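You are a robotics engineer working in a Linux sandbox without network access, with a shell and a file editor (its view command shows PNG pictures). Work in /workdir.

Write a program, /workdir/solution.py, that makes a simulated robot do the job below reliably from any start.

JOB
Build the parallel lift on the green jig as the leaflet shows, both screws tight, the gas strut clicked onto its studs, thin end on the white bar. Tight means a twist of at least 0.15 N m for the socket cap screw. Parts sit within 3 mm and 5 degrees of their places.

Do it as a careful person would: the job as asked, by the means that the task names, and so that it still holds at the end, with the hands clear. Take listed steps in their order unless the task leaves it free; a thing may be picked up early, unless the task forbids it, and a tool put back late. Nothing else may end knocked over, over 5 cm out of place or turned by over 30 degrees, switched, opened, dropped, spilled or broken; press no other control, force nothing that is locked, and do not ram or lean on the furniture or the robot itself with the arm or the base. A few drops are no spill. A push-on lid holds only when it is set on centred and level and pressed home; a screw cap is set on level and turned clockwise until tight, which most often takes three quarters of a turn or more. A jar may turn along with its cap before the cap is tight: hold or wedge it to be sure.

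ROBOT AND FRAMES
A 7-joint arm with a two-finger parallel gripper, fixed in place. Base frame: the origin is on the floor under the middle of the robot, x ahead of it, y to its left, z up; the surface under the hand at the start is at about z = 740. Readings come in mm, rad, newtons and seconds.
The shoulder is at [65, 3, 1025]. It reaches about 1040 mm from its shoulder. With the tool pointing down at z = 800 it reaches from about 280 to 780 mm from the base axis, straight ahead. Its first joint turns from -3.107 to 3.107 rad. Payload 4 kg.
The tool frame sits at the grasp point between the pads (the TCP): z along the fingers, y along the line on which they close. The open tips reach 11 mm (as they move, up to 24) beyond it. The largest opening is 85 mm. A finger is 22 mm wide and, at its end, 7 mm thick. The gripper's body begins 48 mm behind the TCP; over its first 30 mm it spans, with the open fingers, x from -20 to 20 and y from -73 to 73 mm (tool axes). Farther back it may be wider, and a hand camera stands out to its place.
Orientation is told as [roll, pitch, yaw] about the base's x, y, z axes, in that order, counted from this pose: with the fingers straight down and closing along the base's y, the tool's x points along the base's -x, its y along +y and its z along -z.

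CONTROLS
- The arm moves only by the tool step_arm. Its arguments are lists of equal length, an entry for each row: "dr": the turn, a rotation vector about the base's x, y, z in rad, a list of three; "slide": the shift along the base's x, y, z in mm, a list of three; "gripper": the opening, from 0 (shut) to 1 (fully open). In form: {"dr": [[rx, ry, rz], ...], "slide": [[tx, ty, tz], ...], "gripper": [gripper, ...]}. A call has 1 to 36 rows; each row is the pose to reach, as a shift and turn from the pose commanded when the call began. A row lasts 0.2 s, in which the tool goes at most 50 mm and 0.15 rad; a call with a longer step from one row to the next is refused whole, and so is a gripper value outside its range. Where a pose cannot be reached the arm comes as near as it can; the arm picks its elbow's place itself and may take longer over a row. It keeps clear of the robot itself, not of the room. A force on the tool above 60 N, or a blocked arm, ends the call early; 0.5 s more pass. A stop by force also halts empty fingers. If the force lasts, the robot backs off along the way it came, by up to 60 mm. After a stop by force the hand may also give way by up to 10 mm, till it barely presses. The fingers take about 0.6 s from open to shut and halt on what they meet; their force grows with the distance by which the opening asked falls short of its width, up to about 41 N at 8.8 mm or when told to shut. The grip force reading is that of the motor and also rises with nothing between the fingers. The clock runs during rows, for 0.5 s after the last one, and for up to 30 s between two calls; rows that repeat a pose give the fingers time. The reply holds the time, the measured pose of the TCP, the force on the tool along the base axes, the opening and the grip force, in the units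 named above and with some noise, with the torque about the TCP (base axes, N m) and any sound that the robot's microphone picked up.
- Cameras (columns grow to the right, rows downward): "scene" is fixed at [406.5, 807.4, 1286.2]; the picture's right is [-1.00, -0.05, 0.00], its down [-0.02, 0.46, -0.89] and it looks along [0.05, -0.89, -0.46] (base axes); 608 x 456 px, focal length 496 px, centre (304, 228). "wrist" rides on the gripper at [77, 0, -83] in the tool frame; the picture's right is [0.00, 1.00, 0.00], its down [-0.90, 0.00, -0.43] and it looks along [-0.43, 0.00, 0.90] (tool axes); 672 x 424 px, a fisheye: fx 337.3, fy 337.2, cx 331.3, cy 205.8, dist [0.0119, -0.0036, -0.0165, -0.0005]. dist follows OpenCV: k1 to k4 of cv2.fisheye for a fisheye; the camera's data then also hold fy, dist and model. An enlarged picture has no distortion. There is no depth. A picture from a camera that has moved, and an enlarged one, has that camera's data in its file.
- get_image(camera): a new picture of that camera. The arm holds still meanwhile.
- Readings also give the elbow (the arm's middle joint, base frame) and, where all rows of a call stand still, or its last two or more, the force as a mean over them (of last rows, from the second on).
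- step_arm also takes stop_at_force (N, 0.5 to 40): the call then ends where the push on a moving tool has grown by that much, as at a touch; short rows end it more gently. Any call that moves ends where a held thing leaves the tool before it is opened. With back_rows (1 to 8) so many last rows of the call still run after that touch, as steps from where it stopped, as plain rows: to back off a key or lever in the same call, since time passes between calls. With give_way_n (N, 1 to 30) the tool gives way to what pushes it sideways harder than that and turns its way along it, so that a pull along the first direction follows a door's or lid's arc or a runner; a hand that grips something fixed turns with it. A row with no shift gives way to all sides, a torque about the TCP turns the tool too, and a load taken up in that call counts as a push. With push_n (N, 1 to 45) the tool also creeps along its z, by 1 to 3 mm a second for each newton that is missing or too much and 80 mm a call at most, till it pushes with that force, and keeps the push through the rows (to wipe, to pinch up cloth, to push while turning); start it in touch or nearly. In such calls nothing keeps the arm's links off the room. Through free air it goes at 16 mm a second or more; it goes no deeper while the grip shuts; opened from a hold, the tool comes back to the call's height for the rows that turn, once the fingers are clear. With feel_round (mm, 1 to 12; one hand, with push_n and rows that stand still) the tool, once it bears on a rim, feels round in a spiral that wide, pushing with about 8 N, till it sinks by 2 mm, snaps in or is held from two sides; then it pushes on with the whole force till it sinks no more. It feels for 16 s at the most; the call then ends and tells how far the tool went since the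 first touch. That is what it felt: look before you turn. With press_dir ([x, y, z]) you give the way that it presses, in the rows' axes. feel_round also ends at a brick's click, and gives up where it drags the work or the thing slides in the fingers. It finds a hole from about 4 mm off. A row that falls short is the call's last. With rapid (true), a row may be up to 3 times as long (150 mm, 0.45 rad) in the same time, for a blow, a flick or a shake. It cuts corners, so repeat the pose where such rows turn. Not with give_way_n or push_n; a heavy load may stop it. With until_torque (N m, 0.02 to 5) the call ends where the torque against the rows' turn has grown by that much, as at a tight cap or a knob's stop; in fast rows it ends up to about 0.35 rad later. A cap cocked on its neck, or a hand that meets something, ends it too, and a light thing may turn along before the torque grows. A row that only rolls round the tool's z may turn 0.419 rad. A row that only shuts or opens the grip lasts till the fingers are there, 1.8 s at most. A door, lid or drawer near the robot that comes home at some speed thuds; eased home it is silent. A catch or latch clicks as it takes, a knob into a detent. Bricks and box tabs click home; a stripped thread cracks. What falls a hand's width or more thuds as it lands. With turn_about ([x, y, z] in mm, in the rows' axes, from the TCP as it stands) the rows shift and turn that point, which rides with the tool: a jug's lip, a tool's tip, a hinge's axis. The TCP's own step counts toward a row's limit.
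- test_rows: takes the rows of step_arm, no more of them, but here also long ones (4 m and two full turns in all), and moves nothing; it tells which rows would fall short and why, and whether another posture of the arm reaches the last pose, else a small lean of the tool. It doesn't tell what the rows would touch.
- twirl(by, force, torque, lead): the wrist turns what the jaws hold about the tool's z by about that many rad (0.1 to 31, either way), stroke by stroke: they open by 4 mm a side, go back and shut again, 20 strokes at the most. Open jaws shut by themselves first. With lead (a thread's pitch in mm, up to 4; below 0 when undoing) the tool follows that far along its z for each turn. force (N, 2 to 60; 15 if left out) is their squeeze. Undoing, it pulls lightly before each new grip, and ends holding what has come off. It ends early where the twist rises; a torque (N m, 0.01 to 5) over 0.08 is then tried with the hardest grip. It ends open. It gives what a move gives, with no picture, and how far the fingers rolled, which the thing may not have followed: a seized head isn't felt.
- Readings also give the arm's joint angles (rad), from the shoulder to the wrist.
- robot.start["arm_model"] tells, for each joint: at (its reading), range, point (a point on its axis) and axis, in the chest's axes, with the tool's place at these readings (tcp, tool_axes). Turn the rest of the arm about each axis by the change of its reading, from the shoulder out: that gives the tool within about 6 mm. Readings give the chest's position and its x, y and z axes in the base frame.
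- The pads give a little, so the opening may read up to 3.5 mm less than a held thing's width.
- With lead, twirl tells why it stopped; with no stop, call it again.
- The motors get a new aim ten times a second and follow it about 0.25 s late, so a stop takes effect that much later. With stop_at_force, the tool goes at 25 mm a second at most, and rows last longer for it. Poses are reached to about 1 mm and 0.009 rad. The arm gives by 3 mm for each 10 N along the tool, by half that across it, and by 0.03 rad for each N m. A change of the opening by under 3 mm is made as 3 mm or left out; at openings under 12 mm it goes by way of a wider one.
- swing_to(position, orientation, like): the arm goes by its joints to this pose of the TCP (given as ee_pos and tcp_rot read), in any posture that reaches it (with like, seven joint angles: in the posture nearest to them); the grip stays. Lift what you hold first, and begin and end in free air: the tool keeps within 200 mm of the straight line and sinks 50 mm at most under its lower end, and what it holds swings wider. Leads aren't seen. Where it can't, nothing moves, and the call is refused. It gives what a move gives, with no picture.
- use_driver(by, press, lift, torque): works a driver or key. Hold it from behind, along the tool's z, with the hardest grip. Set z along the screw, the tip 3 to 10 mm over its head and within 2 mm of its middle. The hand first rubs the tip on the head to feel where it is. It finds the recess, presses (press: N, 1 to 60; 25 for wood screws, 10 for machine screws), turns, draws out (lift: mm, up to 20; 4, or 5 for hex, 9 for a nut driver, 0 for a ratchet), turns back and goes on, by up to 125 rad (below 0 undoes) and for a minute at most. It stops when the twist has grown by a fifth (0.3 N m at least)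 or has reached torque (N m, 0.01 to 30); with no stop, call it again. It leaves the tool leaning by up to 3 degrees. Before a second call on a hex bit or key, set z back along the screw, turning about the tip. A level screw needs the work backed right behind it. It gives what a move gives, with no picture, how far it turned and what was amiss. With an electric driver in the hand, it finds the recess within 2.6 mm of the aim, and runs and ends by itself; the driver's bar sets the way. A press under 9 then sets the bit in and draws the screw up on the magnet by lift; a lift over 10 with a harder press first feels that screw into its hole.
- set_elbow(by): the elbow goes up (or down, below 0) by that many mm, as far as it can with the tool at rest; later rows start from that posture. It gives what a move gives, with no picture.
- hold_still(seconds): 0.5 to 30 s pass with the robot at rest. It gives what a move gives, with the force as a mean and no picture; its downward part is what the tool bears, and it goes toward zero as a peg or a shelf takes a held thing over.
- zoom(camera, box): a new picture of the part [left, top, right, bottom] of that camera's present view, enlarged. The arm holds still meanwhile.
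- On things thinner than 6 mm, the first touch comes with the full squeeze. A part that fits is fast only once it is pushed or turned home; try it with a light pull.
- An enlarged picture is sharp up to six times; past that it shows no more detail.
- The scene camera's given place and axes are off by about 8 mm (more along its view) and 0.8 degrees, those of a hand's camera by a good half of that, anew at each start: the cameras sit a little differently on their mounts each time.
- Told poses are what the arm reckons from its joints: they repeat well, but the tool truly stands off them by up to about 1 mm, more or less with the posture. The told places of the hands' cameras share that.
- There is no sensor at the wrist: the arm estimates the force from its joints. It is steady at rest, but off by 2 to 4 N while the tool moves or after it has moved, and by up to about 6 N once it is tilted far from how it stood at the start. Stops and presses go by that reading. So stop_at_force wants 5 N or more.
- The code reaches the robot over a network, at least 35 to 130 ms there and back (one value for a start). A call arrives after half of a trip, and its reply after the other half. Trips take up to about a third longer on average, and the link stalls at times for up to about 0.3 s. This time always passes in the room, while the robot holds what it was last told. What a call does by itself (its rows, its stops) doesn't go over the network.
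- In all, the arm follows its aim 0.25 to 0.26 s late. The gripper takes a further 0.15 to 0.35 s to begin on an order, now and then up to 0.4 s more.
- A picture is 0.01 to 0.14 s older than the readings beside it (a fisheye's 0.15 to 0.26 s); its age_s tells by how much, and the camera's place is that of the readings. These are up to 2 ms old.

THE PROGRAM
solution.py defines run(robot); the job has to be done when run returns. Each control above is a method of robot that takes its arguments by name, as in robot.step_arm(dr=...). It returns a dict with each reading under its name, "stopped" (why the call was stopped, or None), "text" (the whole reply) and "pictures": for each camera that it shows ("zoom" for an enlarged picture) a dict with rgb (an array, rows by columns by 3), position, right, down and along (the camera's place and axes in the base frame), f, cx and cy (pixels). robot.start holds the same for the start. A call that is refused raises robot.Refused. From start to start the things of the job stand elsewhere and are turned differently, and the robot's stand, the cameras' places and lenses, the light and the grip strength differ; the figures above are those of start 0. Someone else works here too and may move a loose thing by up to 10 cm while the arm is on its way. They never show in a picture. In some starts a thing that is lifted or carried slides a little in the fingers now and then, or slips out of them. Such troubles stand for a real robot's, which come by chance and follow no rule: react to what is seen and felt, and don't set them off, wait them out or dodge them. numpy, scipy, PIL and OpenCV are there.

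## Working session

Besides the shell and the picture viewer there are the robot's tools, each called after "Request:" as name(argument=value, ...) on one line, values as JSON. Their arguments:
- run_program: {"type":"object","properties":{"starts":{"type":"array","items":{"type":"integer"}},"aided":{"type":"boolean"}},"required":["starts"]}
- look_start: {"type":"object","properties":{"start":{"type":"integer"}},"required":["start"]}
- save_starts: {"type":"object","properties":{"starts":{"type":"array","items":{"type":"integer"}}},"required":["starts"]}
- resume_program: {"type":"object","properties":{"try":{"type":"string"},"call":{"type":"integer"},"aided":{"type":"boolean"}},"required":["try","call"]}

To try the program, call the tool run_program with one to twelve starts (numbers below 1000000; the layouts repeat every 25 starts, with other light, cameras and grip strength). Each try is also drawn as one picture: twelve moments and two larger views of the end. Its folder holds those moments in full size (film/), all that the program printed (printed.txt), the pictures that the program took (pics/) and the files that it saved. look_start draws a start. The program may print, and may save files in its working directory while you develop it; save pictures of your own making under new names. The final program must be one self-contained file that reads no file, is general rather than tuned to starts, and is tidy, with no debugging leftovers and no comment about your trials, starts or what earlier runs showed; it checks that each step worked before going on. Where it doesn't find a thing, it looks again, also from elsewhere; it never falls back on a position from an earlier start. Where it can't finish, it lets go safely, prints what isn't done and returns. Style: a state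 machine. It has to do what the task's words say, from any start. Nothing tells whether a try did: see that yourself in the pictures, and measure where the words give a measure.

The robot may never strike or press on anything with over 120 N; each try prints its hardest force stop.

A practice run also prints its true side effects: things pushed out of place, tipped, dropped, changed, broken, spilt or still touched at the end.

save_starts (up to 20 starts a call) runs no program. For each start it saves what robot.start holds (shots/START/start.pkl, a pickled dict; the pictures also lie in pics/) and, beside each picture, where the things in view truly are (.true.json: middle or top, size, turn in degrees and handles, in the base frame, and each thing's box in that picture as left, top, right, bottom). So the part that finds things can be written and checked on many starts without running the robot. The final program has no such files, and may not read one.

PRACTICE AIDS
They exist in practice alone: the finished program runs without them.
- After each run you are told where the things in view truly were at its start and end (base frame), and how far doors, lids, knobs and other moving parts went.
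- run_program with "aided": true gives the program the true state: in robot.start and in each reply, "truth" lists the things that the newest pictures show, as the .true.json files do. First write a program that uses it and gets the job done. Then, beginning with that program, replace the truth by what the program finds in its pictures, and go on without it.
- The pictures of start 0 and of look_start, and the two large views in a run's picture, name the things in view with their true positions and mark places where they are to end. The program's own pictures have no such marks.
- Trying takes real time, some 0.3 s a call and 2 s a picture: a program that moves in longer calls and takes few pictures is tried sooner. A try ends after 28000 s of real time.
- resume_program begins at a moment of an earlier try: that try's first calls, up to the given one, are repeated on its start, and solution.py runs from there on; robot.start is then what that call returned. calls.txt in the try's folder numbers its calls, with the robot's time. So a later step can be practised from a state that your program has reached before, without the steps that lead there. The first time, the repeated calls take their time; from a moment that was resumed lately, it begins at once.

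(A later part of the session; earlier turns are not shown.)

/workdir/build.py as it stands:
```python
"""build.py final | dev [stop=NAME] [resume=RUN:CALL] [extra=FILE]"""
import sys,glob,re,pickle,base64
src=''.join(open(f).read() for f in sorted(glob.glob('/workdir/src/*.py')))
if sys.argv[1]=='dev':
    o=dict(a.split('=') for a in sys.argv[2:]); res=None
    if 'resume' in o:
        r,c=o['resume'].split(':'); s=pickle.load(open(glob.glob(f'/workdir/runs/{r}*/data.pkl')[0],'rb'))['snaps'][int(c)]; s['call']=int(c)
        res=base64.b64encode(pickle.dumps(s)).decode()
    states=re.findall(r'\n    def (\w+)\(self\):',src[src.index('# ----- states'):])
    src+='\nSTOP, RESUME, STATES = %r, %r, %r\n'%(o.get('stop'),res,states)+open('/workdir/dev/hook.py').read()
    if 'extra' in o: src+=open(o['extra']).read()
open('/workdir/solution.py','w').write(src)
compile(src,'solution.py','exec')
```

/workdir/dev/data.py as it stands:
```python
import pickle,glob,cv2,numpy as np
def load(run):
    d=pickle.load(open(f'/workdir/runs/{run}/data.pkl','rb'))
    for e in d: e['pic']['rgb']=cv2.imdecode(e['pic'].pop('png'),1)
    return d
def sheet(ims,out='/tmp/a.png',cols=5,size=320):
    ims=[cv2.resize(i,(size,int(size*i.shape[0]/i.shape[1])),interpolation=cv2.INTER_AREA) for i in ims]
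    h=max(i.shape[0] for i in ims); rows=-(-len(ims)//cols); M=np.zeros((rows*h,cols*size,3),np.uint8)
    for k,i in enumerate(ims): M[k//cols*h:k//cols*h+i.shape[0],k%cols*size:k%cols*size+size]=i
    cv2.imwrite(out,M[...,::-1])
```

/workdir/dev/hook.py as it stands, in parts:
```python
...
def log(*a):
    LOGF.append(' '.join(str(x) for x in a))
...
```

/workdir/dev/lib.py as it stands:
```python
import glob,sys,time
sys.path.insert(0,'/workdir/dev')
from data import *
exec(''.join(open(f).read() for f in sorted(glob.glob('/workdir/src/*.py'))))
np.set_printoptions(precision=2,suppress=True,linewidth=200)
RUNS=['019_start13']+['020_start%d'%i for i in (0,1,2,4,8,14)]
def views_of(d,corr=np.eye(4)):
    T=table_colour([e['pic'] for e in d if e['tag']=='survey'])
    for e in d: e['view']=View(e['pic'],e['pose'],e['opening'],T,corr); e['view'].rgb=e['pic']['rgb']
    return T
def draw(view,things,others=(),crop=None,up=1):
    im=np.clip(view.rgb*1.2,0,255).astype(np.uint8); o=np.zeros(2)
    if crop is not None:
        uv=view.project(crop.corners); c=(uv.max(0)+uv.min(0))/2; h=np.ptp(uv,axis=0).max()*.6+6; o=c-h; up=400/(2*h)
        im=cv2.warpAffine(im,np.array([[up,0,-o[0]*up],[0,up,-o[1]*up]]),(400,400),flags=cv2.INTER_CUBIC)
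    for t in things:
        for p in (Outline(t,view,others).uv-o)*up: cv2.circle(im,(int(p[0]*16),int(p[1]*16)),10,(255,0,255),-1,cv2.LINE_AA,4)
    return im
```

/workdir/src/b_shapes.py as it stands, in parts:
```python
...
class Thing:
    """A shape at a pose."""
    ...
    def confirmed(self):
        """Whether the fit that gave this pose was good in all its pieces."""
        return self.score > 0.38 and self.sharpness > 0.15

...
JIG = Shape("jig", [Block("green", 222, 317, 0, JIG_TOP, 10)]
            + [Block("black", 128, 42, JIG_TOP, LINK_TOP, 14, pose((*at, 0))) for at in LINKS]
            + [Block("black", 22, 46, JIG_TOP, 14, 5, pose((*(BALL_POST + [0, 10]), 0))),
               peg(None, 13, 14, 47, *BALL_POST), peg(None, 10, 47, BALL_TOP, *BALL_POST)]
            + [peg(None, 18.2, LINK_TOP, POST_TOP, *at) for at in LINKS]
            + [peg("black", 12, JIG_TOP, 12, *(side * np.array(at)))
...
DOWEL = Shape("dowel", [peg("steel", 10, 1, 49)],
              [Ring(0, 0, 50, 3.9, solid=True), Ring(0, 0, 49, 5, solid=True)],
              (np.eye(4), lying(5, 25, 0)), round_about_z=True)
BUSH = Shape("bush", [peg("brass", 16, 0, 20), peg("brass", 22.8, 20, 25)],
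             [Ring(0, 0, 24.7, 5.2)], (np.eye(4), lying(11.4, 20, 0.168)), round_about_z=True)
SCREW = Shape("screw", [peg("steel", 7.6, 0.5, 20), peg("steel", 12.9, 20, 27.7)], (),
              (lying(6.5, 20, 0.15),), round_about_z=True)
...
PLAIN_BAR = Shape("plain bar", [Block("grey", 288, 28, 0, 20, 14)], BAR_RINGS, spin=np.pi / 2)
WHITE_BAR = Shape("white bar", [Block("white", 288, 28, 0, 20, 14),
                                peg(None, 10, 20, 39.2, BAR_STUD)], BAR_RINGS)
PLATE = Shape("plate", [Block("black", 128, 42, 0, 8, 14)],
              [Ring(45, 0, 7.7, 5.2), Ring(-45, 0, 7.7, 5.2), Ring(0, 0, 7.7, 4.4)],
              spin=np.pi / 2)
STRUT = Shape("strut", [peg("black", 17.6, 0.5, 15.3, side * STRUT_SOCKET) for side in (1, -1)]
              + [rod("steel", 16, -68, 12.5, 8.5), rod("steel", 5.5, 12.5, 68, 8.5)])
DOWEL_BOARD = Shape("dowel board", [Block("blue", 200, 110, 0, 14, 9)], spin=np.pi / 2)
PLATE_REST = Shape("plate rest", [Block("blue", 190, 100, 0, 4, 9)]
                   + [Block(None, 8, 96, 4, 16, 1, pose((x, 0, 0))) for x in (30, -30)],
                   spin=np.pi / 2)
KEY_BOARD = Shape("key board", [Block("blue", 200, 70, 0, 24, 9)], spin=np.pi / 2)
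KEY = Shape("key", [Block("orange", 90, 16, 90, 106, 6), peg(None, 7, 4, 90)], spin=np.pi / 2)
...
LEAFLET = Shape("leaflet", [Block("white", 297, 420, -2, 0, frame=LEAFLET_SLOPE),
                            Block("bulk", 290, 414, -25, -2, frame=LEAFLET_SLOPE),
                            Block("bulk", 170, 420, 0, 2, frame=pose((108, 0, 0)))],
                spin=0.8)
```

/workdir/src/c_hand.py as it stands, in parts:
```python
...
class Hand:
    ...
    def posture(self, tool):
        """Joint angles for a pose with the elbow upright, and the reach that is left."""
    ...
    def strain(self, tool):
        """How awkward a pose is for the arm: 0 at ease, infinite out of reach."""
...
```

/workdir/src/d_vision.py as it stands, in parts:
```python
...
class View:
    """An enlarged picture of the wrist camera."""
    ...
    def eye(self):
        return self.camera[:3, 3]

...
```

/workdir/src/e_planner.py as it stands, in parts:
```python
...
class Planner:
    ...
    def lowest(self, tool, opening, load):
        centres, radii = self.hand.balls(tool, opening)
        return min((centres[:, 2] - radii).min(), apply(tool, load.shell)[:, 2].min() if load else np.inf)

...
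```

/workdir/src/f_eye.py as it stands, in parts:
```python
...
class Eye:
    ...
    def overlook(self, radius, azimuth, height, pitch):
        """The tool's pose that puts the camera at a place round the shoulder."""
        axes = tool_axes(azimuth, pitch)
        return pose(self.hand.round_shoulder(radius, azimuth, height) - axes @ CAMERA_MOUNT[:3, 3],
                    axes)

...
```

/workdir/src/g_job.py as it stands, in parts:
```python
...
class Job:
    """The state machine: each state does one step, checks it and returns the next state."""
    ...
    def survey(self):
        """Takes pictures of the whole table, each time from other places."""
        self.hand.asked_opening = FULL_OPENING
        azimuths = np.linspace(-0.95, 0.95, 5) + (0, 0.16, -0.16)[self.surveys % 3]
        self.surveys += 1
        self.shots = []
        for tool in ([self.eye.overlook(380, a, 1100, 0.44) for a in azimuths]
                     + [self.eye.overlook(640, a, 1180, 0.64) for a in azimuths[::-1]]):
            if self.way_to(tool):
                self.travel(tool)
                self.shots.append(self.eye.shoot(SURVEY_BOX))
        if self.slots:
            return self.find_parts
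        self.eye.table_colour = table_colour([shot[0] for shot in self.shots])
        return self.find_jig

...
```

Request:
run_program(starts=[0], aided=true)

```text
start 0: the program ran to its end; ended at 93 s after 37 calls; force stops 0; side effects: none; picture: runs/022_start0/film.png
truly, at the start (base frame, mm): ground pivot dowel middle [428.0, 203.0, 769.0], turned -86.0 degrees; flanged bush middle [686.0, -3.0, 753.0], turned -159.0 degrees; ground pivot dowel middle [432.0, 153.0, 769.0], turned -86.0 degrees; flanged bush middle [401.0, 275.0, 753.0], turned 113.0 degrees; ground pivot dowel middle [435.0, 103.0, 769.0], turned -86.0 degrees; flanged bush middle [378.0, -45.0, 753.0], turned -4.0 degrees; ground pivot dowel middle [439.0, 53.0, 769.0], turned -86.0 degrees; flanged bush middle [419.0, -20.0, 753.0], turned 174.0 degrees; plain lift bar middle [418.0, -200.0, 750.0], turned -90.0 degrees; studded lift bar middle [696.0, 156.0, 760.0], turned 54.0 degrees; lift side plate middle [572.0, -500.0, 760.0], turned -14.0 degrees; lift side plate middle [642.0, -518.0, 760.0], turned -14.0 degrees; socket cap screw middle [380.0, -375.0, 745.0], turned 148.0 degrees; socket cap screw middle [436.0, -399.0, 745.0], turned -163.0 degrees; short gas strut middle [612.0, -373.0, 749.0], turned 0.0 degrees; pin and bush board middle [461.0, 130.0, 747.0], turned -86.0 degrees
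truly, at the end (base frame, mm): ground pivot dowel middle [428.0, 203.0, 769.0], turned -86.0 degrees; flanged bush middle [686.0, -3.0, 753.0], turned -159.0 degrees; ground pivot dowel middle [432.0, 153.0, 769.0], turned -86.0 degrees; flanged bush middle [401.0, 275.0, 753.0], turned 113.0 degrees; ground pivot dowel middle [435.0, 103.0, 769.0], turned -86.0 degrees; flanged bush middle [378.0, -45.0, 753.0], turned -4.0 degrees; ground pivot dowel middle [439.0, 53.0, 769.0], turned -86.0 degrees; flanged bush middle [419.0, -20.0, 753.0], turned 174.0 degrees; plain lift bar middle [418.0, -200.0, 750.0], turned -90.0 degrees; studded lift bar middle [696.0, 156.0, 760.0], turned 54.0 degrees; lift side plate middle [572.0, -500.0, 760.0], turned -14.0 degrees; lift side plate middle [642.0, -518.0, 760.0], turned -14.0 degrees; socket cap screw middle [380.0, -375.0, 745.0], turned 148.0 degrees; socket cap screw middle [436.0, -399.0, 745.0], turned -163.0 degrees; short gas strut middle [612.0, -373.0, 749.0], turned 0.0 degrees; screw and key board middle [437.0, -552.0, 751.0], turned -99.0 degrees
take: the dowel has been moved
Not done: dowel 1, dowel 2, dowel 3, dowel 4, plain bar, white bar, bush 1, bush 2, bush 3, bush 4, plate 1, plate 2, screw 1, screw 2, strut
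```

```bash
cd /workdir; cat > dev/show.py <<'EOF'
"""show.py RUN pic pic ...: pictures with the last fit that used each drawn in"""
from lib import *
SH={s.name: s for s in (JIG, DOWEL, BUSH, SCREW, PLAIN_BAR, WHITE_BAR, PLATE, STRUT, DOWEL_BOARD, PLATE_REST, KEY_BOARD, KEY, LEAFLET)}
def data(run):
    return pickle.load(open(glob.glob(f'/workdir/runs/{run}*/data.pkl')[0],'rb'))
def view(D,k):
    e=D['pics'][k]; p=dict(e['pic']); p['rgb']=cv2.imdecode(p['png'],1)
    v=View(p,e['pose'],e['opening'],D['colour'],D['corr']); v.rgb=p['rgb']; return v
if __name__=='__main__':
    D=data(sys.argv[1]); ims=[]
    for k in map(int,sys.argv[2:]):
        v=view(D,k); F={f[0]:f for f in D['fits'] if k in f[3] and f[0] in SH}
        ims.append(draw(v,[Thing(SH[f[0]],f[2]) for f in F.values()]))
    sheet(ims,cols=min(len(ims),3),size=440)
EOF
grep -v "step_arm\|zoom" runs/022_start0/log.txt | cut -c1-190 | tail -42; grep step_arm runs/022_start0/log.txt | tail -12 | cut -c1-150; head -5 runs/022_start0/calls.txt; tail -2 runs/022_start0/calls.txt
```

```text
== wake  after call 0
   #1 swing_to n0  pos [ 526.    -0.4 1111.8] F [-2.9 -2.1  1.3] w 85.2 j2 0.04  
== survey  after call 1
== find_jig  after call 11
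      fit r25.0 f4 jig [ 594.12 -198.89  779.38] yaw 0.7 sc 0.91 sh 0.53 wk 0.35 share 1.00 moved [0.12 3.11 9.78] turn 0.7 pics [5]
      fit r25.0 f4 jig [ 594.21 -198.96  779.26] yaw -179.3 sc 0.81 sh 0.44 wk 0.05 share 1.00 moved [0.21 3.04 9.66] turn 0.7 pics [5]
   cpu 7 s
== measure_jig  after call 13
   PUSHED proud 1.23
   cal [1.33 0.6  8.76] [ 4.93 -0.24 10.16] jig [ 595.31 -200.77  769.47] yaw 0.1 sc 0.54 sh 0.00 wk 0.00 share 0.00
   cpu 5 s
== find_parts  after call 33
       jig [ 595.31 -200.77  769.47] yaw 0.1 sc 0.54 sh 0.00 wk 0.00 share 0.00
       white bar [696.3  155.01 759.47] yaw 53.4 sc 0.95 sh 0.41 wk 0.24 share 0.77
       leaflet [ 887.64 -279.1   868.1 ] yaw -11.5 sc 0.91 sh 0.51 wk 0.51 share 0.41
       key [ 430.36 -599.75  794.87] yaw 81.0 sc 0.58 sh 0.57 wk 0.57 share 1.00
       plate [ 572.91 -500.36  759.87] yaw 76.2 sc 0.86 sh 0.65 wk 0.61 share 0.99
       plate [ 643.08 -517.68  759.87] yaw 76.1 sc 0.78 sh 0.59 wk 0.52 share 1.00
       dowel board [ 456.52 -553.48  746.87] yaw 81.5 sc 0.45 sh 0.39 wk 0.39 share 0.97
       plate rest [ 608.38 -508.92  747.87] yaw 76.3 sc 0.91 sh 0.53 wk 0.39 share 0.35
       key board [ 437.14 -552.02  751.87] yaw 81.5 sc 0.94 sh 0.78 wk 0.78 share 0.96
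       strut [ 612.24 -373.9   748.35] yaw 0.6 sc 0.72 sh 0.45 wk 0.34 share 1.00
       bush [686.03  -4.68 752.37] yaw 0.0 sc 0.84 sh 0.66 wk 0.71 share 1.00
       dowel [953.92 500.96 748.87] yaw -0.0 sc 0.52 sh 0.35 wk 0.35 share 1.00
       dowel [832.75 500.59 748.87] yaw -179.3 sc 0.42 sh 0.34 wk 0.30 share 1.00
       dowel [ 441.59 -416.67  769.37] yaw 0.0 sc 0.39 sh 0.32 wk 0.24 share 0.95
       dowel [864.63 500.99 748.87] yaw 0.4 sc 0.42 sh 0.28 wk 0.28 share 1.00
       screw [1003.2   -94.66  745.43] yaw -18.0 sc 0.44 sh 0.27 wk 0.22 share 0.96
       screw [911.15 502.54 745.43] yaw 176.3 sc 0.36 sh 0.32 wk 0.31 share 1.00
   cpu 18 s
== choose  after call 33
   move dowel [ 441.59 -416.67  769.37] final cost 0.0+0.0+0.0 open 24 24 from [564.93  -0.83 794.27   0.04   0.    -0.  ] to [622.76  -0.12 798.77   0.12   0.    -0.  ]
== inspect dowel 1 after call 33
      fit r7.0 f- dowel [ 444.39 -408.49  769.37] yaw 0.0 sc 0.84 sh 0.18 wk 0.15 share 1.00 moved [2.8  8.18 0.  ] turn 0.0 pics [12]
   move dowel [ 444.39 -408.49  769.37] final cost 0.0+0.0+0.0 open 24 24 from [560.83  -0.82 794.27   0.03   0.    -0.  ] to [622.76  -0.12 798.77   0.12   0.    -0.  ]
== take dowel 1 after call 35
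      fit r3.0 f3 dowel [ 443.92 -408.89  769.38] yaw 0.0 sc 0.58 sh 0.13 wk 0.12 share 1.00 moved [-0.47 -0.4   0.01] turn 0.0 pics [12, 13]
      fit r0.5 f- dowel [ 443.94 -408.97  769.38] yaw 0.0 sc 0.33 sh 0.08 wk 0.08 share 1.00 moved [ 0.03 -0.08  0.  ] turn 0.0 pics [13]
!! take Trouble('the dowel has been moved')
== recover dowel 1 after call 37
== give_up dowel 1 after call 37
   #22 step_arm n14  pos [ 600.1 -282.9  945.7] F [-3.  -3.   1.7] w 85.2 j2 0.32  
   #24 step_arm n29  pos [ 542.6 -381.8  892. ] F [ 0.5 -1.   1.4] w 85.2 j2 -0.47  
   #26 step_arm n18  pos [ 595.5 -200.6  779.6] F [-1.8 -0.1  1.6] w 0.0 j2 -0.04  
   #27 step_arm n1  pos [ 595.3 -200.4  777.5] F [-1.3  0.   1.7] w 0.0 j2 -0.04  
   #28 step_arm n1  pos [ 595.7 -200.9  775.2] F [-2.1 -0.2  1.3] w 0.0 j2 -0.04  
   #29 step_arm n1  pos [ 595.8 -201.3  772.6] F [-1.3 -0.7  1.7] w 0.0 j2 -0.04  
   #30 step_arm n1  pos [ 596.1 -201.4  772.1] F [-0.2 -0.8  4.9] w 0.0 j2 -0.04  
   #31 step_arm n1  pos [ 596.1 -201.4  772.1] F [-1.5 -1.2  9.5] w 0.0 j2 -0.04  
   #32 step_arm n1  pos [ 595.  -201.3  772. ] F [-1.8 -0.2  2.4] w 0.0 j2 -0.04  
   #33 step_arm n1  pos [ 595.7 -201.   784.7] F [-1.3 -1.6 -0.2] w 0.0 j2 -0.04  
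   #34 step_arm n10  pos [ 397.7 -373.3  896.8] F [-1.5 -1.2  0.9] w 24.0 j2 0.04  
   #36 step_arm n3  pos [ 444.6 -408.9  839.7] F [-1.  -2.2 -1.3] w 24.0 j2 0.05  
1 7.9 s swing_to
2 12.0 s step_arm
3 12.0 s zoom
4 14.2 s step_arm
5 14.3 s zoom
36 92.8 s step_arm
37 93.0 s zoom
```

```bash
cd /workdir/dev; head -14 ../runs/022_start0/log.txt | cut -c1-130; cat > t9.py <<'EOF'
from lib import *
class R:
    Refused=KeyError
    def __init__(s,n): s.start=pickle.load(open(f'/workdir/shots/{n}/start.pkl','rb'))
j=Job(R(0))
for a in [(380,0,1100,.44),(380,0,1120,.44),(400,0,1120,.44),(420,0,1130,.35),(640,0,1180,.64),(620,0,1180,.64),(600,0,1180,.64),(600,0,1180,.7),(500,0,1220,.44),(450,0,1150,.44)]:
    t=j.eye.overlook(*a); print(a,j.hand.posture(t),j.hand.strain(t), j.planner.lowest(t,85,None))
EOF
python3 t9.py
```

```text
== wake  after call 0
   #1 swing_to n0  pos [ 526.    -0.4 1111.8] F [-2.9 -2.1  1.3] w 85.2 j2 0.04  
== survey  after call 1
   #2 step_arm n15  pos [ 424.6  511.6 1067.2] F [-1.7 -1.8  0.4] w 85.2 j2 -0.31  
   #3 zoom pic0
   #4 step_arm n8  pos [ 618.2  286.2 1067.7] F [-2.2 -2.3 -0.6] w 85.2 j2 -0.18  
   #5 zoom pic1
   #6 step_arm n8  pos [ 687.7    0.4 1067.7] F [-3.  -1.3 -0.2] w 85.2 j2 -0.03  
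   #7 zoom pic2
   #8 step_arm n8  pos [ 618.4 -288.1 1067.1] F [-1.  -1.8 -0.7] w 85.2 j2 0.07  
   #9 zoom pic3
   #10 step_arm n8  pos [ 425.7 -510.5 1067.5] F [-1.4 -1.8 -0.3] w 85.2 j2 0.22  
   #11 zoom pic4
== find_jig  after call 11
(380, 0, 1100, 0.44) (array([ 0.  , -0.12,  0.  ,  2.26, -0.  ,  0.56,  0.  ]), np.float64(408.13334779605395)) inf 977.3801955651935
(380, 0, 1120, 0.44) (array([ 0.  , -0.15,  0.  ,  2.21, -0.  ,  0.64,  0.  ]), np.float64(392.7546361204437)) inf 997.3801955651935
(400, 0, 1120, 0.44) (array([ 0.  , -0.1 ,  0.  ,  2.17, -0.  ,  0.63,  0.  ]), np.float64(379.9173688176597)) 1.0842226500819039 997.3801955651935
(420, 0, 1130, 0.35) (array([ 0.  , -0.04,  0.  ,  2.03, -0.  ,  0.8 ,  0.  ]), np.float64(337.7197318161071)) 0.6978569199530328 1011.430020664982
(640, 0, 1180, 0.64) (array([ 0.  ,  0.35,  0.  ,  1.55, -0.  ,  0.59,  0.  ]), np.float64(205.15358341268598)) 0.0 1051.9695903431975
(620, 0, 1180, 0.64) (array([ 0.  ,  0.31,  0.  ,  1.62, -0.  ,  0.57,  0.  ]), np.float64(221.7538691226339)) 0.0 1051.9695903431975
(600, 0, 1180, 0.64) (array([ 0.  ,  0.27,  0.  ,  1.68, -0.  ,  0.56,  0.  ]), np.float64(238.10372665402332)) 0.0 1051.9695903431975
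(600, 0, 1180, 0.7) (array([ 0.  ,  0.26,  0.  ,  1.73, -0.  ,  0.45,  0.  ]), np.float64(251.4432257406844)) 0.0 1051.337193699613
(500, 0, 1220, 0.44) (array([ 0.  ,  0.06,  0.  ,  1.68, -0.  ,  0.96,  0.  ]), np.float64(238.72085993226807)) 0.21440053835862297 1097.3801955651936
(450, 0, 1150, 0.44) (array([ 0.  , -0.01,  0.  ,  1.99, -0.  ,  0.73,  0.  ]), np.float64(324.0278413980993)) 0.5616296348528572 1027.3801955651936
```

```bash
cd /workdir; sed -i 's/overlook(380, a, 1100, 0.44)/overlook(405, a, 1100, 0.36)/' src/g_job.py; python3 build.py dev "stop=dowel 2"; cat > lg.sh <<'EOF'
#!/bin/bash
# lg.sh RUN [from-regex] [to-regex] : log without plain moves ; ALL=1 keeps them
f=$(ls -d /workdir/runs/$1*/log.txt | head -1)
awk -v a="${2:-.}" -v b="${3:-NEVERMATCH}" '!on && $0~a {on=1} on && $0~b {exit} on' $f | if [ -n "$ALL" ]; then grep -v " zoom "; else grep -v " zoom \| step_arm n[0-9]* .* j2 [-0-9.]* *$"; fi | cut -c1-${W:-170}
EOF
chmod +x lg.sh
```

```text
(no output)
```

Request:
run_program(starts=[0], aided=true)

```text
start 0: the program ran to its end; ended at 109 s after 48 calls; force stops 0; side effects: none; picture: runs/023_start0/film.png
truly, at the start (base frame, mm): ground pivot dowel middle [428.0, 203.0, 769.0], turned -86.0 degrees; flanged bush middle [686.0, -3.0, 753.0], turned -159.0 degrees; ground pivot dowel middle [432.0, 153.0, 769.0], turned -86.0 degrees; flanged bush middle [401.0, 275.0, 753.0], turned 113.0 degrees; ground pivot dowel middle [435.0, 103.0, 769.0], turned -86.0 degrees; flanged bush middle [378.0, -45.0, 753.0], turned -4.0 degrees; ground pivot dowel middle [439.0, 53.0, 769.0], turned -86.0 degrees; flanged bush middle [419.0, -20.0, 753.0], turned 174.0 degrees; plain lift bar middle [418.0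, -200.0, 750.0], turned -90.0 degrees; studded lift bar middle [696.0, 156.0, 760.0], turned 54.0 degrees; lift side plate middle [572.0, -500.0, 760.0], turned -14.0 degrees; lift side plate middle [642.0, -518.0, 760.0], turned -14.0 degrees; socket cap screw middle [380.0, -375.0, 745.0], turned 148.0 degrees; socket cap screw middle [436.0, -399.0, 745.0], turned -163.0 degrees; short gas strut middle [612.0, -373.0, 749.0], turned 0.0 degrees; pin and bush board middle [461.0, 130.0, 747.0], turned -86.0 degrees
truly, at the end (base frame, mm): ground pivot dowel middle [428.0, 203.0, 769.0], turned -86.0 degrees; flanged bush middle [686.0, -3.0, 753.0], turned -159.0 degrees; ground pivot dowel middle [432.0, 153.0, 769.0], turned -86.0 degrees; flanged bush middle [401.0, 275.0, 753.0], turned 113.0 degrees; ground pivot dowel middle [435.0, 103.0, 769.0], turned -86.0 degrees; flanged bush middle [378.0, -45.0, 753.0], turned -4.0 degrees; ground pivot dowel middle [439.0, 53.0, 769.0], turned -86.0 degrees; flanged bush middle [419.0, -20.0, 753.0], turned 174.0 degrees; plain lift bar middle [418.0, -200.0, 750.0], turned -90.0 degrees; studded lift bar middle [696.0, 156.0, 760.0], turned 54.0 degrees; lift side plate middle [572.0, -500.0, 760.0], turned -14.0 degrees; lift side plate middle [642.0, -518.0, 760.0], turned -14.0 degrees; socket cap screw middle [380.0, -375.0, 745.0], turned 148.0 degrees; socket cap screw middle [436.0, -399.0, 745.0], turned -163.0 degrees; short gas strut middle [612.0, -373.0, 749.0], turned 0.0 degrees; pin and bush board middle [461.0, 130.0, 747.0], turned -86.0 degrees
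take: the dowel has been moved
Not done: dowel 1, dowel 2, dowel 3, dowel 4, plain bar, white bar, bush 1, bush 2, bush 3, bush 4, plate 1, plate 2, screw 1, screw 2, strut
```

```bash
cd /workdir; ./lg.sh 023 measure_jig choose | cut -c1-100; ALL=1 ./lg.sh 023 choose "choose dowel 2"
```

```text
== measure_jig  after call 23
   PUSHED proud 1.10
   cal [0.94 0.42 8.74] [ 4.49  1.59 10.85] jig [ 595.33 -200.92  769.6 ] yaw 0.1 sc 0.72 sh 0.00 wk
   cpu 5 s
== find_parts  after call 44
       jig [ 595.33 -200.92  769.6 ] yaw 0.1 sc 0.72 sh 0.00 wk 0.00 share 0.00
       white bar [696.38 155.79 759.6 ] yaw 53.6 sc 0.93 sh 0.41 wk 0.24 share 0.76
       leaflet [ 888.11 -277.28  868.23] yaw -11.5 sc 0.90 sh 0.51 wk 0.51 share 0.41
       key [ 429.56 -600.21  795.  ] yaw 80.8 sc 0.57 sh 0.57 wk 0.57 share 1.00
       plate [ 572.17 -501.31  760.  ] yaw 75.8 sc 0.88 sh 0.61 wk 0.54 share 0.99
       plate [ 643.24 -518.67  760.  ] yaw 75.7 sc 0.89 sh 0.53 wk 0.51 share 1.00
       dowel board [462.1  128.94 747.  ] yaw -86.1 sc 0.98 sh 0.77 wk 0.77 share 1.00
       plate rest [ 607.51 -510.06  748.  ] yaw 76.0 sc 0.91 sh 0.58 wk 0.42 share 0.36
       key board [ 436.27 -552.82  752.  ] yaw 81.3 sc 0.94 sh 0.70 wk 0.70 share 0.96
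       plain bar [ 418.16 -200.71  750.  ] yaw -89.9 sc 0.97 sh 0.56 wk 0.50 share 1.00
       strut [ 612.19 -373.87  748.47] yaw 0.4 sc 0.67 sh 0.43 wk 0.34 share 1.00
       bush [685.96  -3.63 752.5 ] yaw 0.0 sc 0.84 sh 0.65 wk 0.70 share 1.00
       bush [401.55 274.38 752.5 ] yaw 0.0 sc 0.86 sh 0.61 wk 0.32 share 1.00
       bush [377.9  -45.86 752.5 ] yaw 0.0 sc 0.84 sh 0.56 wk 0.35 share 1.00
       bush [419.59 -20.92 752.5 ] yaw 0.0 sc 0.78 sh 0.56 wk 0.30 share 1.00
       dowel [428.86 201.61 769.5 ] yaw 0.0 sc 0.81 sh 0.59 wk 0.44 share 0.86
       dowel [432.18 151.93 769.5 ] yaw 0.0 sc 0.69 sh 0.56 wk 0.50 share 0.85
       dowel [439.08  52.27 769.5 ] yaw 0.0 sc 0.56 sh 0.54 wk 0.49 share 0.85
       dowel [435.63 102.11 769.5 ] yaw 0.0 sc 0.49 sh 0.51 wk 0.44 share 0.85
       screw [ 380.18 -375.96  745.55] yaw 26.1 sc 0.67 sh 0.38 wk 0.33 share 1.00
       screw [ 436.77 -400.03  745.55] yaw -43.4 sc 0.68 sh 0.36 wk 0.35 share 1.00
   cpu 24 s
== choose  after call 44
   move dowel [432.18 151.93 769.5 ] final cost 0.0+0.0+0.0 open 24 24 from [402.03   0.39 794.4    0.     0.    -0.  ] to [622.87  -0.12 798.9    0.12   0.    -0.  ]
== inspect dowel 1 after call 44
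   #45 step_arm n14  pos [375.9 128.7 897.5] F [-0.4 -2.8  1.3] w 24.0 j2 -0.40  
      fit r7.0 f- dowel [432.5  152.73 769.5 ] yaw 0.0 sc 0.94 sh 0.52 wk 0.23 share 0.87 moved [0.33 0.8  0.  ] turn 0.0 pics [17]
      fit r3.0 f- dowel board [461.82 131.08 747.  ] yaw -86.1 sc 0.72 sh 0.81 wk 0.81 share 0.12 moved [-0.27  2.14  0.  ] turn 0.0 pics [17]
   move dowel [432.5  152.73 769.5 ] final cost 0.0+0.0+0.0 open 24 24 from [402.63   0.39 794.4    0.     0.    -0.  ] to [622.87  -0.12 798.9    0.12   0.    -0.  ]
== take dowel 1 after call 46
   #47 step_arm n3  pos [432.6 152.4 839.6] F [-3.5 -1.6  0.9] w 24.0 j2 -0.34  
      fit r3.0 f3 dowel [432.61 152.79 770.96] yaw 0.0 sc 0.64 sh 0.44 wk 0.23 share 0.87 moved [0.11 0.06 1.47] turn 0.0 pics [17, 18]
      fit r0.5 f- dowel [432.61 152.82 770.96] yaw 0.0 sc 0.28 sh 0.33 wk 0.25 share 0.85 moved [0.   0.03 0.  ] turn 0.0 pics [18]
!! take Trouble('the dowel has been moved')
== recover dowel 1 after call 48
== give_up dowel 1 after call 48
```

```bash
cd /workdir/dev; python3 show.py 023 17 18
```

```text
(no output)
```

View /tmp/a.png

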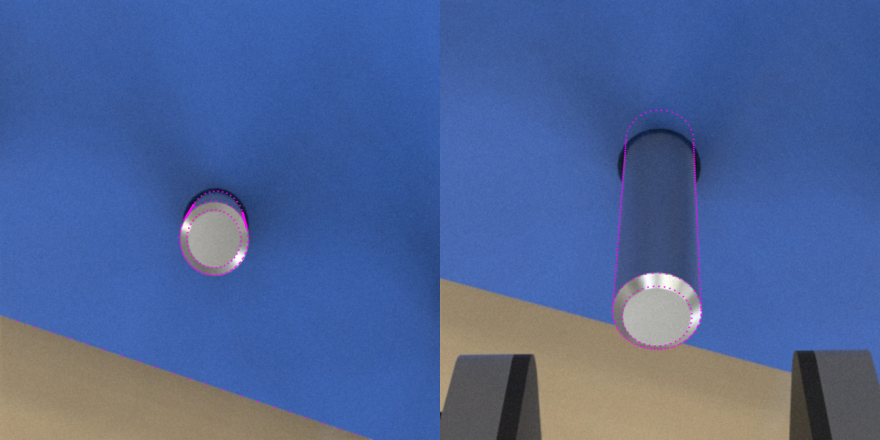

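```bash
cd /workdir; cat > ed.py <<'EOF'
def sub(f,a,b,n=1):
    import glob
    f=glob.glob('/workdir/src/%s*.py'%f)[0] if len(f)==1 else f
    s=open(f).read(); assert s.count(a)>=1,(f,a); assert n==0 or s.count(a)==1,('many',f,a); open(f,'w').write(s.replace(a,b))
def between(f,a,b,new):
    import glob
    f=glob.glob('/workdir/src/%s*.py'%f)[0] if len(f)==1 else f
    s=open(f).read(); i=s.index(a); k=s.index(b,i+1) if b else len(s); open(f,'w').write(s[:i]+new+s[k:])
EOF
python3 - <<'EOF'
from ed import *
sub('b','self.score > 0.38 and self.sharpness > 0.15','self.sharpness > 0.2 and self.score + self.sharpness > 0.5')
EOF
python3 build.py dev "stop=white bar" resume=023:44
```

```text
(no output)
```

Request:
resume_program(try="023_start0", call=44, aided=true)

```text
start 0: the program ran to its end; ended at 327 s after 248 calls; force stops 0; side effects: none; picture: runs/024_start0/film.png
truly, at the start (base frame, mm): ground pivot dowel middle [428.0, 203.0, 769.0], turned -86.0 degrees; flanged bush middle [686.0, -3.0, 753.0], turned -159.0 degrees; ground pivot dowel middle [432.0, 153.0, 769.0], turned -86.0 degrees; flanged bush middle [401.0, 275.0, 753.0], turned 113.0 degrees; ground pivot dowel middle [435.0, 103.0, 769.0], turned -86.0 degrees; flanged bush middle [378.0, -45.0, 753.0], turned -4.0 degrees; ground pivot dowel middle [439.0, 53.0, 769.0], turned -86.0 degrees; flanged bush middle [419.0, -20.0, 753.0], turned 174.0 degrees; plain lift bar middle [418.0, -200.0, 750.0], turned -90.0 degrees; studded lift bar middle [696.0, 156.0, 760.0], turned 54.0 degrees; lift side plate middle [572.0, -500.0, 760.0], turned -14.0 degrees; lift side plate middle [642.0, -518.0, 760.0], turned -14.0 degrees; socket cap screw middle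 [380.0, -375.0, 745.0], turned 148.0 degrees; socket cap screw middle [436.0, -399.0, 745.0], turned -163.0 degrees; short gas strut middle [612.0, -373.0, 749.0], turned 0.0 degrees; pin and bush board middle [461.0, 130.0, 747.0], turned -86.0 degrees
truly, at the end (base frame, mm): ground pivot dowel middle [588.0, -76.0, 773.0], turned -107.0 degrees; flanged bush middle [686.0, -3.0, 753.0], turned -159.0 degrees; ground pivot dowel middle [678.0, -76.0, 773.0], turned -108.0 degrees; flanged bush middle [401.0, 275.0, 753.0], turned 113.0 degrees; ground pivot dowel middle [602.0, -324.0, 773.0], turned -128.0 degrees; flanged bush middle [378.0, -45.0, 753.0], turned -4.0 degrees; ground pivot dowel middle [512.0, -325.0, 773.0], turned -130.0 degrees; flanged bush middle [419.0, -20.0, 753.0], turned 174.0 degrees; plain lift bar middle [550.0, -200.0, 770.0], turned -107.0 degrees; studded lift bar middle [640.0, -200.0, 780.0], turned -107.0 degrees; lift side plate middle [572.0, -500.0, 760.0], turned -14.0 degrees; lift side plate middle [642.0, -518.0, 760.0], turned -14.0 degrees; socket cap screw middle [380.0, -375.0, 745.0], turned 148.0 degrees; socket cap screw middle [436.0, -399.0, 745.0], turned -163.0 degrees; short gas strut middle [612.0, -373.0, 749.0], turned 0.0 degrees; lift leaflet middle [886.0, -278.0, 873.0], turned -102.0 degrees
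```

```bash
cd /workdir; ALL=1 W=400 ./lg.sh 024 take "choose dowel 2" | head -70
```

```text
== take dowel 1 after call 46
   #47 step_arm n3  pos [432.8 152.6 839.4] F [-3.6 -0.8  0.9] w 24.0 j2 -0.34  
      fit r3.0 f3 dowel [433.13 152.64 771.78] yaw 0.0 sc 0.63 sh 0.43 wk 0.20 share 0.88 moved [0.05 0.04 2.28] turn 0.0 pics [0, 1]
      fit r0.5 f- dowel [433.08 152.71 771.78] yaw 0.0 sc 0.27 sh 0.33 wk 0.21 share 0.86 moved [-0.06  0.07  0.  ] turn 0.0 pics [1]
   #49 step_arm n2  pos [432.8 152.7 828.9] F [-1.3 -0.5  0. ] w 24.0 j2 -0.33  
   #50 step_arm n10 {'stop_at_force': 8.0} pos [433.5 152.4 796.1] F [-1.  -1.9  0.9] w 24.0 j2 -0.29  
   #51 step_arm n2  pos [433.5 152.4 796.2] F [-1.2 -2.3  1.6] w 10.1 j2 -0.29  
   #52 step_arm n1  pos [433.4 152.7 813. ] F [-2.1 -1.  -0.3] w 10.1 j2 -0.31  
== aim dowel 1 after call 52
   #53 step_arm n11  pos [616.2 -77.2 865.1] F [-1.  -1.5 -1.1] w 10.1 j2 -0.23  
      fit r4.0 f2 jig [ 596.29 -199.9   769.6 ] yaw 0.1 sc 0.90 sh 0.34 wk 0.32 share 0.09 moved [0.96 1.02 0.  ] turn 0.0 pics [2]
      fit r1.2 f2 mark [678.16 -75.56 759.5 ] yaw 0.1 sc 0.00 sh 0.51 wk 0.51 share 1.00 moved [-0.96 -0.07  0.  ] turn 0.0 pics [2]
      fit r5.0 f3 dowel [614.92 -77.07 839.3 ] yaw -0.0 sc 0.32 sh 0.37 wk 0.36 share 0.30 moved [-0.99  0.01 -1.48] turn 0.3 pics [3]
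      fit r0.5 f1 dowel [616.26 -77.08 840.78] yaw -0.0 sc 0.29 sh 0.30 wk 0.22 share 0.31 moved [ 0.36 -0.    0.  ] turn 0.0 pics [3]
== insert dowel 1 after call 55
   #56 step_arm n6  pos [678.4 -74.5 813.6] F [-3.1 -1.6  0.9] w 10.1 j2 -0.20  
   #57 step_arm n1  pos [678.2 -75.7 813.9] F [-4.1 -0.6  0. ] w 10.1 j2 -0.20  
   #58 step_arm n1  pos [678.8 -75.8 811.5] F [-3.4 -2.4  0.4] w 10.1 j2 -0.20  
   #59 step_arm n1  pos [678.9 -75.5 810. ] F [-2.1 -2.1  2.2] w 10.1 j2 -0.20  
   #60 step_arm n1  pos [678.8 -75.5 810. ] F [-2.2 -1.9  5.1] w 10.1 j2 -0.20  
   #61 step_arm n1  pos [678.8 -75.5 810. ] F [-3.7 -1.8  9.3] w 10.1 j2 -0.20  
   #62 step_arm n1  pos [678.6 -75.5 810. ] F [-3.6 -1.7 11.8] w 10.1 j2 -0.20  
   #63 step_arm n1  pos [679.  -75.7 807.8] F [-2.8 -1.1 13.6] w 10.1 j2 -0.20  
   #64 step_arm n1  pos [679.1 -75.3 806.5] F [-1.9 -1.6 14.7] w 10.1 j2 -0.20  
   #65 step_arm n1  pos [679.1 -75.3 806.5] F [-3.2 -0.6 17.9] w 10.1 j2 -0.20  
   #66 step_arm n1  pos [679.  -75.3 806.3] F [-2.7 -1.3 21. ] w 10.1 j2 -0.20  
   #67 step_arm n1  pos [679.3 -75.3 806.3] F [ 0.7 -1.7  0.9] w 10.1 j2 -0.20  
   #68 step_arm n2  pos [678.2 -75.4 806.2] F [-1.2 -1.1  0.7] w 24.5 j2 -0.20  
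   #69 step_arm n2  pos [679.3 -75.8 827.1] F [-1.6 -0.9 -0.4] w 24.5 j2 -0.20  
== choose dowel 1 after call 69
   move dowel [433.13 152.64 771.78] final cost 0.0+0.0+0.0 open 24 24 from [403.13   0.39 794.4    0.     0.    -0.  ] to [622.75  -0.12 798.9    0.12   0.    -0.  ]
== press_home dowel 1 after call 69
   #70 step_arm n4  pos [677.9 -75.4 836.8] F [-1.8 -1.9  1.4] w 0.0 j2 -0.18  
   #71 step_arm n1  pos [677.6 -75.3 834. ] F [-2.  -1.9  1.3] w 0.0 j2 -0.18  
   #72 step_arm n1  pos [677.8 -75.4 832. ] F [-0.7 -1.7  1.2] w 0.0 j2 -0.17  
   #73 step_arm n1  pos [678.1 -75.3 829.7] F [-1.9 -2.2  1. ] w 0.0 j2 -0.17  
   #74 step_arm n1  pos [678.2 -75.3 828.4] F [-2.1 -1.4  2.7] w 0.0 j2 -0.21  
   #75 step_arm n1  pos [678.2 -75.3 828.4] F [-2.1 -1.3  5.8] w 0.0 j2 -0.21  
   #76 step_arm n1  pos [678.1 -75.3 828.4] F [-1.2 -1.3  8.1] w 0.0 j2 -0.21  
   #77 step_arm n1  pos [678.1 -75.3 828.3] F [-2.8 -1.1 12.3] w 0.0 j2 -0.21  
   #78 step_arm n1  pos [678.  -75.4 828.3] F [-2.6 -1.3 14.7] w 0.0 j2 -0.21  
   #79 step_arm n1  pos [678.3 -75.5 828.3] F [-2.8 -1.  18.2] w 0.0 j2 -0.21  
   #80 step_arm n1  pos [679.  -75.4 827.9] F [-3.2 -0.8 20.7] w 0.0 j2 -0.21  
   #81 step_arm n1  pos [679.8 -75.8 827.8] F [-1.4 -0.5 25.3] w 0.0 j2 -0.21  
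   #82 step_arm n1  pos [679.3 -75.5 826.4] F [-1.4 -1.4 25.3] w 0.0 j2 -0.20  
   #83 step_arm n1  pos [679.4 -75.6 824.4] F [-0.3 -0.8 27. ] w 0.0 j2 -0.20  
   #84 step_arm n1  pos [679.  -75.8 823.3] F [-1.7 -0.3 28.3] w 0.0 j2 -0.20  
   #85 step_arm n1  pos [679.4 -76.2 822. ] F [-2.5 -1.4 30.1] w 0.0 j2 -0.20  
   #86 step_arm n1  pos [679.3 -76.2 822. ] F [-3.1 -1.1 33. ] w 0.0 j2 -0.20  
   #87 step_arm n1  pos [679.2 -76.2 822. ] F [-3.6 -1.1 37. ] w 0.0 j2 -0.20  
   #88 step_arm n1  pos [679.2 -76.2 822. ] F [-4.8 -0.9 40. ] w 0.0 j2 -0.20  
   #89 step_arm n1  pos [677.  -75.8 822.1] F [-1.4 -2.4  1.2] w 0.0 j2 -0.20  
   #90 step_arm n1  pos [677.1 -75.9 834. ] F [-0.8 -2.  -0.1] w 0.0 j2 -0.20  
   PUSHED proud -0.60
== choose dowel 1 after call 90
   move dowel [428.86 201.61 769.5 ] final cost 0.0+0.0+0.0 open 24 24 from [420.41   0.5  794.4   -0.11   0.    -0.  ] to [533.68  -0.14 798.9    0.15   0.    -0.  ]
== inspect dowel 2 after call 90
   #91 step_arm n13  pos [373.2 178.1 897.2] F [-0.8 -1.6 -0.5] w 24.0 j2 -0.39  
      fit r7.0 f- dowel [429.31 201.61 769.5 ] yaw 0.0 sc 0.94 sh 0.53 wk 0.21 share 0.87 moved [0.46 0.   0.  ] turn 0.0 pics [4]
      fit r3.0 f- dowel board [462.21 128.7  747.  ] yaw -86.0 sc 0.81 sh 0.78 wk 0.78 share 0.19 moved [ 0.12 -0.25  0.  ] turn 0.2 pics [4]
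   move dowel [429.31 201.62 769.5 ] final cost 0.0+0.0+0.0 open 24 24 from [420.81   0.5  794.4   -0.11   0.    -0.  ] to [533.68  -0.14 798.9    0.15   0.    -0.  ]
== take dowel 2 after call 92
   #93 step_arm n3  pos [428.9 202.1 840.2] F [-0.7 -0.5  2.1] w 24.0 j2 -0.36  
      fit r3.0 f3 dowel [429.34 201.64 770.89] yaw 0.0 sc 0.70 sh 0.45 wk 0.24 share 0.87 moved [0.02 0.02 1.39] turn 0.0 pics [4, 5]
      fit r0.5 f- dowel [429.31 201.68 770.89] yaw 0.0 sc 0.40 sh 0.34 wk 0.25 share 0.85 moved [-0.02  0.04  0.  ] turn 0.0 pics [5]
   #95 step_arm n2  pos [429.5 201.1 827.7] F [-2.1 -1.   0.3] w 24.0 j2 -0.34  
   #96 step_arm n9 {'stop_at_force': 8.0} pos [429.7 202.1 796. ] F [-0.2 -0.7  0.5] w 24.0 j2 -0.31  
   #97 step_arm n2  pos [429.6 202.1 796.1] F [-0.8 -2.2  0.9] w 10.1 j2 -0.30  
   #98 step_arm n1  pos [429.3 201.8 812.1] F [-1.8 -1.9 -0.8] w 10.1 j2 -0.32  
== aim dowel 2 after call 98
```

```bash
cd /workdir; W=330 ./lg.sh 024 "aim dowel 2" | grep -v "^   move\|== choose\|dowel board\|== insp\|== press\|== insert\|stop_at_force" | cut -c1-330; cd dev; python3 show.py 024 2 3 15 16 17 19
```

```text
== aim dowel 2 after call 98
      fit r4.0 f2 jig [ 596.66 -199.78  769.6 ] yaw 0.1 sc 0.81 sh 0.32 wk 0.28 share 0.10 moved [1.34 1.14 0.  ] turn 0.0 pics [6]
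      fit r1.2 f2 mark [588.49 -75.56 759.5 ] yaw 0.1 sc 0.00 sh 0.50 wk 0.50 share 1.00 moved [-1.01 -0.08  0.  ] turn 0.0 pics [6]
      fit r5.0 f3 dowel [526.66 -77.   840.  ] yaw 0.4 sc 0.20 sh 0.33 wk 0.25 share 0.31 moved [ 0.29  0.   -0.19] turn 0.8 pics [7]
      fit r0.5 f1 dowel [527.11 -77.   840.19] yaw 0.4 sc 0.21 sh 0.30 wk 0.17 share 0.32 moved [ 0.74  0.   -0.01] turn 0.0 pics [7]
   PUSHED proud -0.60
      fit r7.0 f- dowel [435.33 101.45 769.5 ] yaw 0.0 sc 0.94 sh 0.54 wk 0.25 share 0.87 moved [-0.3  -0.66  0.  ] turn 0.0 pics [8]
== take dowel 3 after call 136
      fit r3.0 f3 dowel [435.29 101.54 769.07] yaw 0.0 sc 0.64 sh 0.37 wk 0.22 share 0.86 moved [-0.04  0.09 -0.43] turn 0.0 pics [8, 9]
      fit r0.5 f- dowel [435.21 101.7  769.07] yaw 0.0 sc 0.29 sh 0.30 wk 0.23 share 0.84 moved [-0.08  0.16  0.  ] turn 0.0 pics [9]
== aim dowel 3 after call 142
      fit r4.0 f2 jig [ 595.67 -201.39  769.6 ] yaw 0.1 sc 0.90 sh 0.31 wk 0.24 share 0.09 moved [ 0.35 -0.47  0.  ] turn 0.0 pics [10]
      fit r1.2 f2 mark [ 602.61 -325.84  759.5 ] yaw 0.1 sc 0.00 sh 0.55 wk 0.55 share 1.00 moved [-0.22 -0.16  0.  ] turn 0.0 pics [10]
      fit r5.0 f3 dowel [ 544.89 -302.36  841.1 ] yaw -22.5 sc 0.47 sh 0.29 wk 0.16 share 0.32 moved [-0.05  0.02  0.33] turn 0.7 pics [11]
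      fit r0.5 f1 dowel [ 544.34 -302.13  840.77] yaw -22.5 sc 0.47 sh 0.28 wk 0.12 share 0.31 moved [-0.6   0.25  0.  ] turn 0.0 pics [11]
   PUSHED proud -0.60
      fit r7.0 f- dowel [439.67  51.58 769.5 ] yaw 0.0 sc 0.94 sh 0.50 wk 0.20 share 0.87 moved [ 0.59 -0.69  0.  ] turn 0.0 pics [12]
== take dowel 4 after call 180
      fit r3.0 f3 dowel [439.68  51.72 770.68] yaw 0.0 sc 0.72 sh 0.37 wk 0.22 share 0.87 moved [0.01 0.14 1.18] turn 0.0 pics [12, 13]
      fit r0.5 f- dowel [439.66  51.94 770.68] yaw 0.0 sc 0.44 sh 0.36 wk 0.32 share 0.85 moved [-0.02  0.22  0.  ] turn 0.0 pics [13]
== aim dowel 4 after call 186
      fit r4.0 f2 jig [ 595.86 -200.11  769.6 ] yaw 0.1 sc 0.88 sh 0.37 wk 0.21 share 0.11 moved [0.53 0.81 0.  ] turn 0.0 pics [14]
      fit r1.2 f2 mark [ 512.72 -324.61  759.5 ] yaw 0.1 sc 0.00 sh 0.57 wk 0.57 share 1.00 moved [-0.31 -0.08  0.  ] turn 0.0 pics [14]
      fit r5.0 f3 dowel [ 468.19 -281.57  839.66] yaw -44.6 sc 0.50 sh 0.41 wk 0.30 share 0.31 moved [-0.39  0.38 -0.82] turn 0.1 pics [15]
      fit r0.5 f1 dowel [ 468.72 -282.09  840.48] yaw -44.6 sc 0.50 sh 0.39 wk 0.27 share 0.32 moved [ 0.14 -0.14  0.  ] turn 0.0 pics [15]
   PUSHED proud -0.50
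      fit r7.0 f- plain bar [ 418.51 -200.3   750.  ] yaw -90.1 sc 0.86 sh 0.56 wk 0.51 share 0.32 moved [0.35 0.41 0.  ] turn 0.2 pics [16, 17]
      fit r3.0 f- bush [378.57 -45.25 752.5 ] yaw 0.0 sc 0.84 sh 0.46 wk 0.14 share 0.71 moved [0.67 0.61 0.  ] turn 0.0 pics [16, 17]
      fit r3.0 f- bush [420.64 -18.53 752.5 ] yaw 0.0 sc 0.59 sh 0.40 wk 0.00 share 0.07 moved [1.06 2.39 0.  ] turn 0.0 pics [16, 17]
== take plain bar after call 225
      fit r3.0 f4 plain bar [ 418.58 -200.32  750.51] yaw -90.1 sc 0.94 sh 0.50 wk 0.45 share 0.32 moved [ 0.07 -0.02  0.51] turn 0.0 pics [16, 17, 18]
      fit r0.5 f- plain bar [ 418.83 -200.29  750.51] yaw -89.9 sc 0.89 sh 0.48 wk 0.48 share 0.32 moved [0.25 0.03 0.  ] turn 0.2 pics [18]
== aim plain bar after call 231
      fit r5.0 f3 plain bar [ 550.29 -202.76  820.33] yaw -106.7 sc 0.80 sh 0.41 wk 0.38 share 0.40 moved [-0.37 -1.25 -3.28] turn 2.0 pics [19]
      fit r0.5 f1 plain bar [ 550.8  -201.05  823.61] yaw -106.7 sc 0.79 sh 0.34 wk 0.29 share 0.41 moved [0.14 0.46 0.  ] turn 0.0 pics [19]
== centre_bar plain bar after call 257
      fit r7.0 f- white bar [697.89 156.19 759.6 ] yaw 53.3 sc 0.88 sh 0.41 wk 0.28 share 0.23 moved [1.51 0.41 0.  ] turn 0.3 pics [20, 21]
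== take white bar after call 261
      fit r3.0 f4 white bar [696.97 156.14 761.74] yaw 53.6 sc 0.92 sh 0.45 wk 0.30 share 0.28 moved [-0.92 -0.05  2.15] turn 0.3 pics [20, 21, 22]
      fit r0.5 f- white bar [696.82 156.02 761.74] yaw 53.6 sc 0.86 sh 0.59 wk 0.61 share 0.28 moved [-0.15 -0.13  0.  ] turn 0.0 pics [22]
== aim white bar after call 267
      fit r5.0 f3 white bar [ 640.36 -199.93  834.41] yaw -106.5 sc 0.85 sh 0.35 wk 0.32 share 0.51 moved [0.32 1.08 0.67] turn 1.4 pics [23]
      fit r0.5 f1 white bar [ 640.43 -199.68  833.74] yaw -106.5 sc 0.86 sh 0.27 wk 0.27 share 0.46 moved [ 0.39  1.32 -0.  ] turn 0.0 pics [23]
== centre_bar white bar after call 292
```

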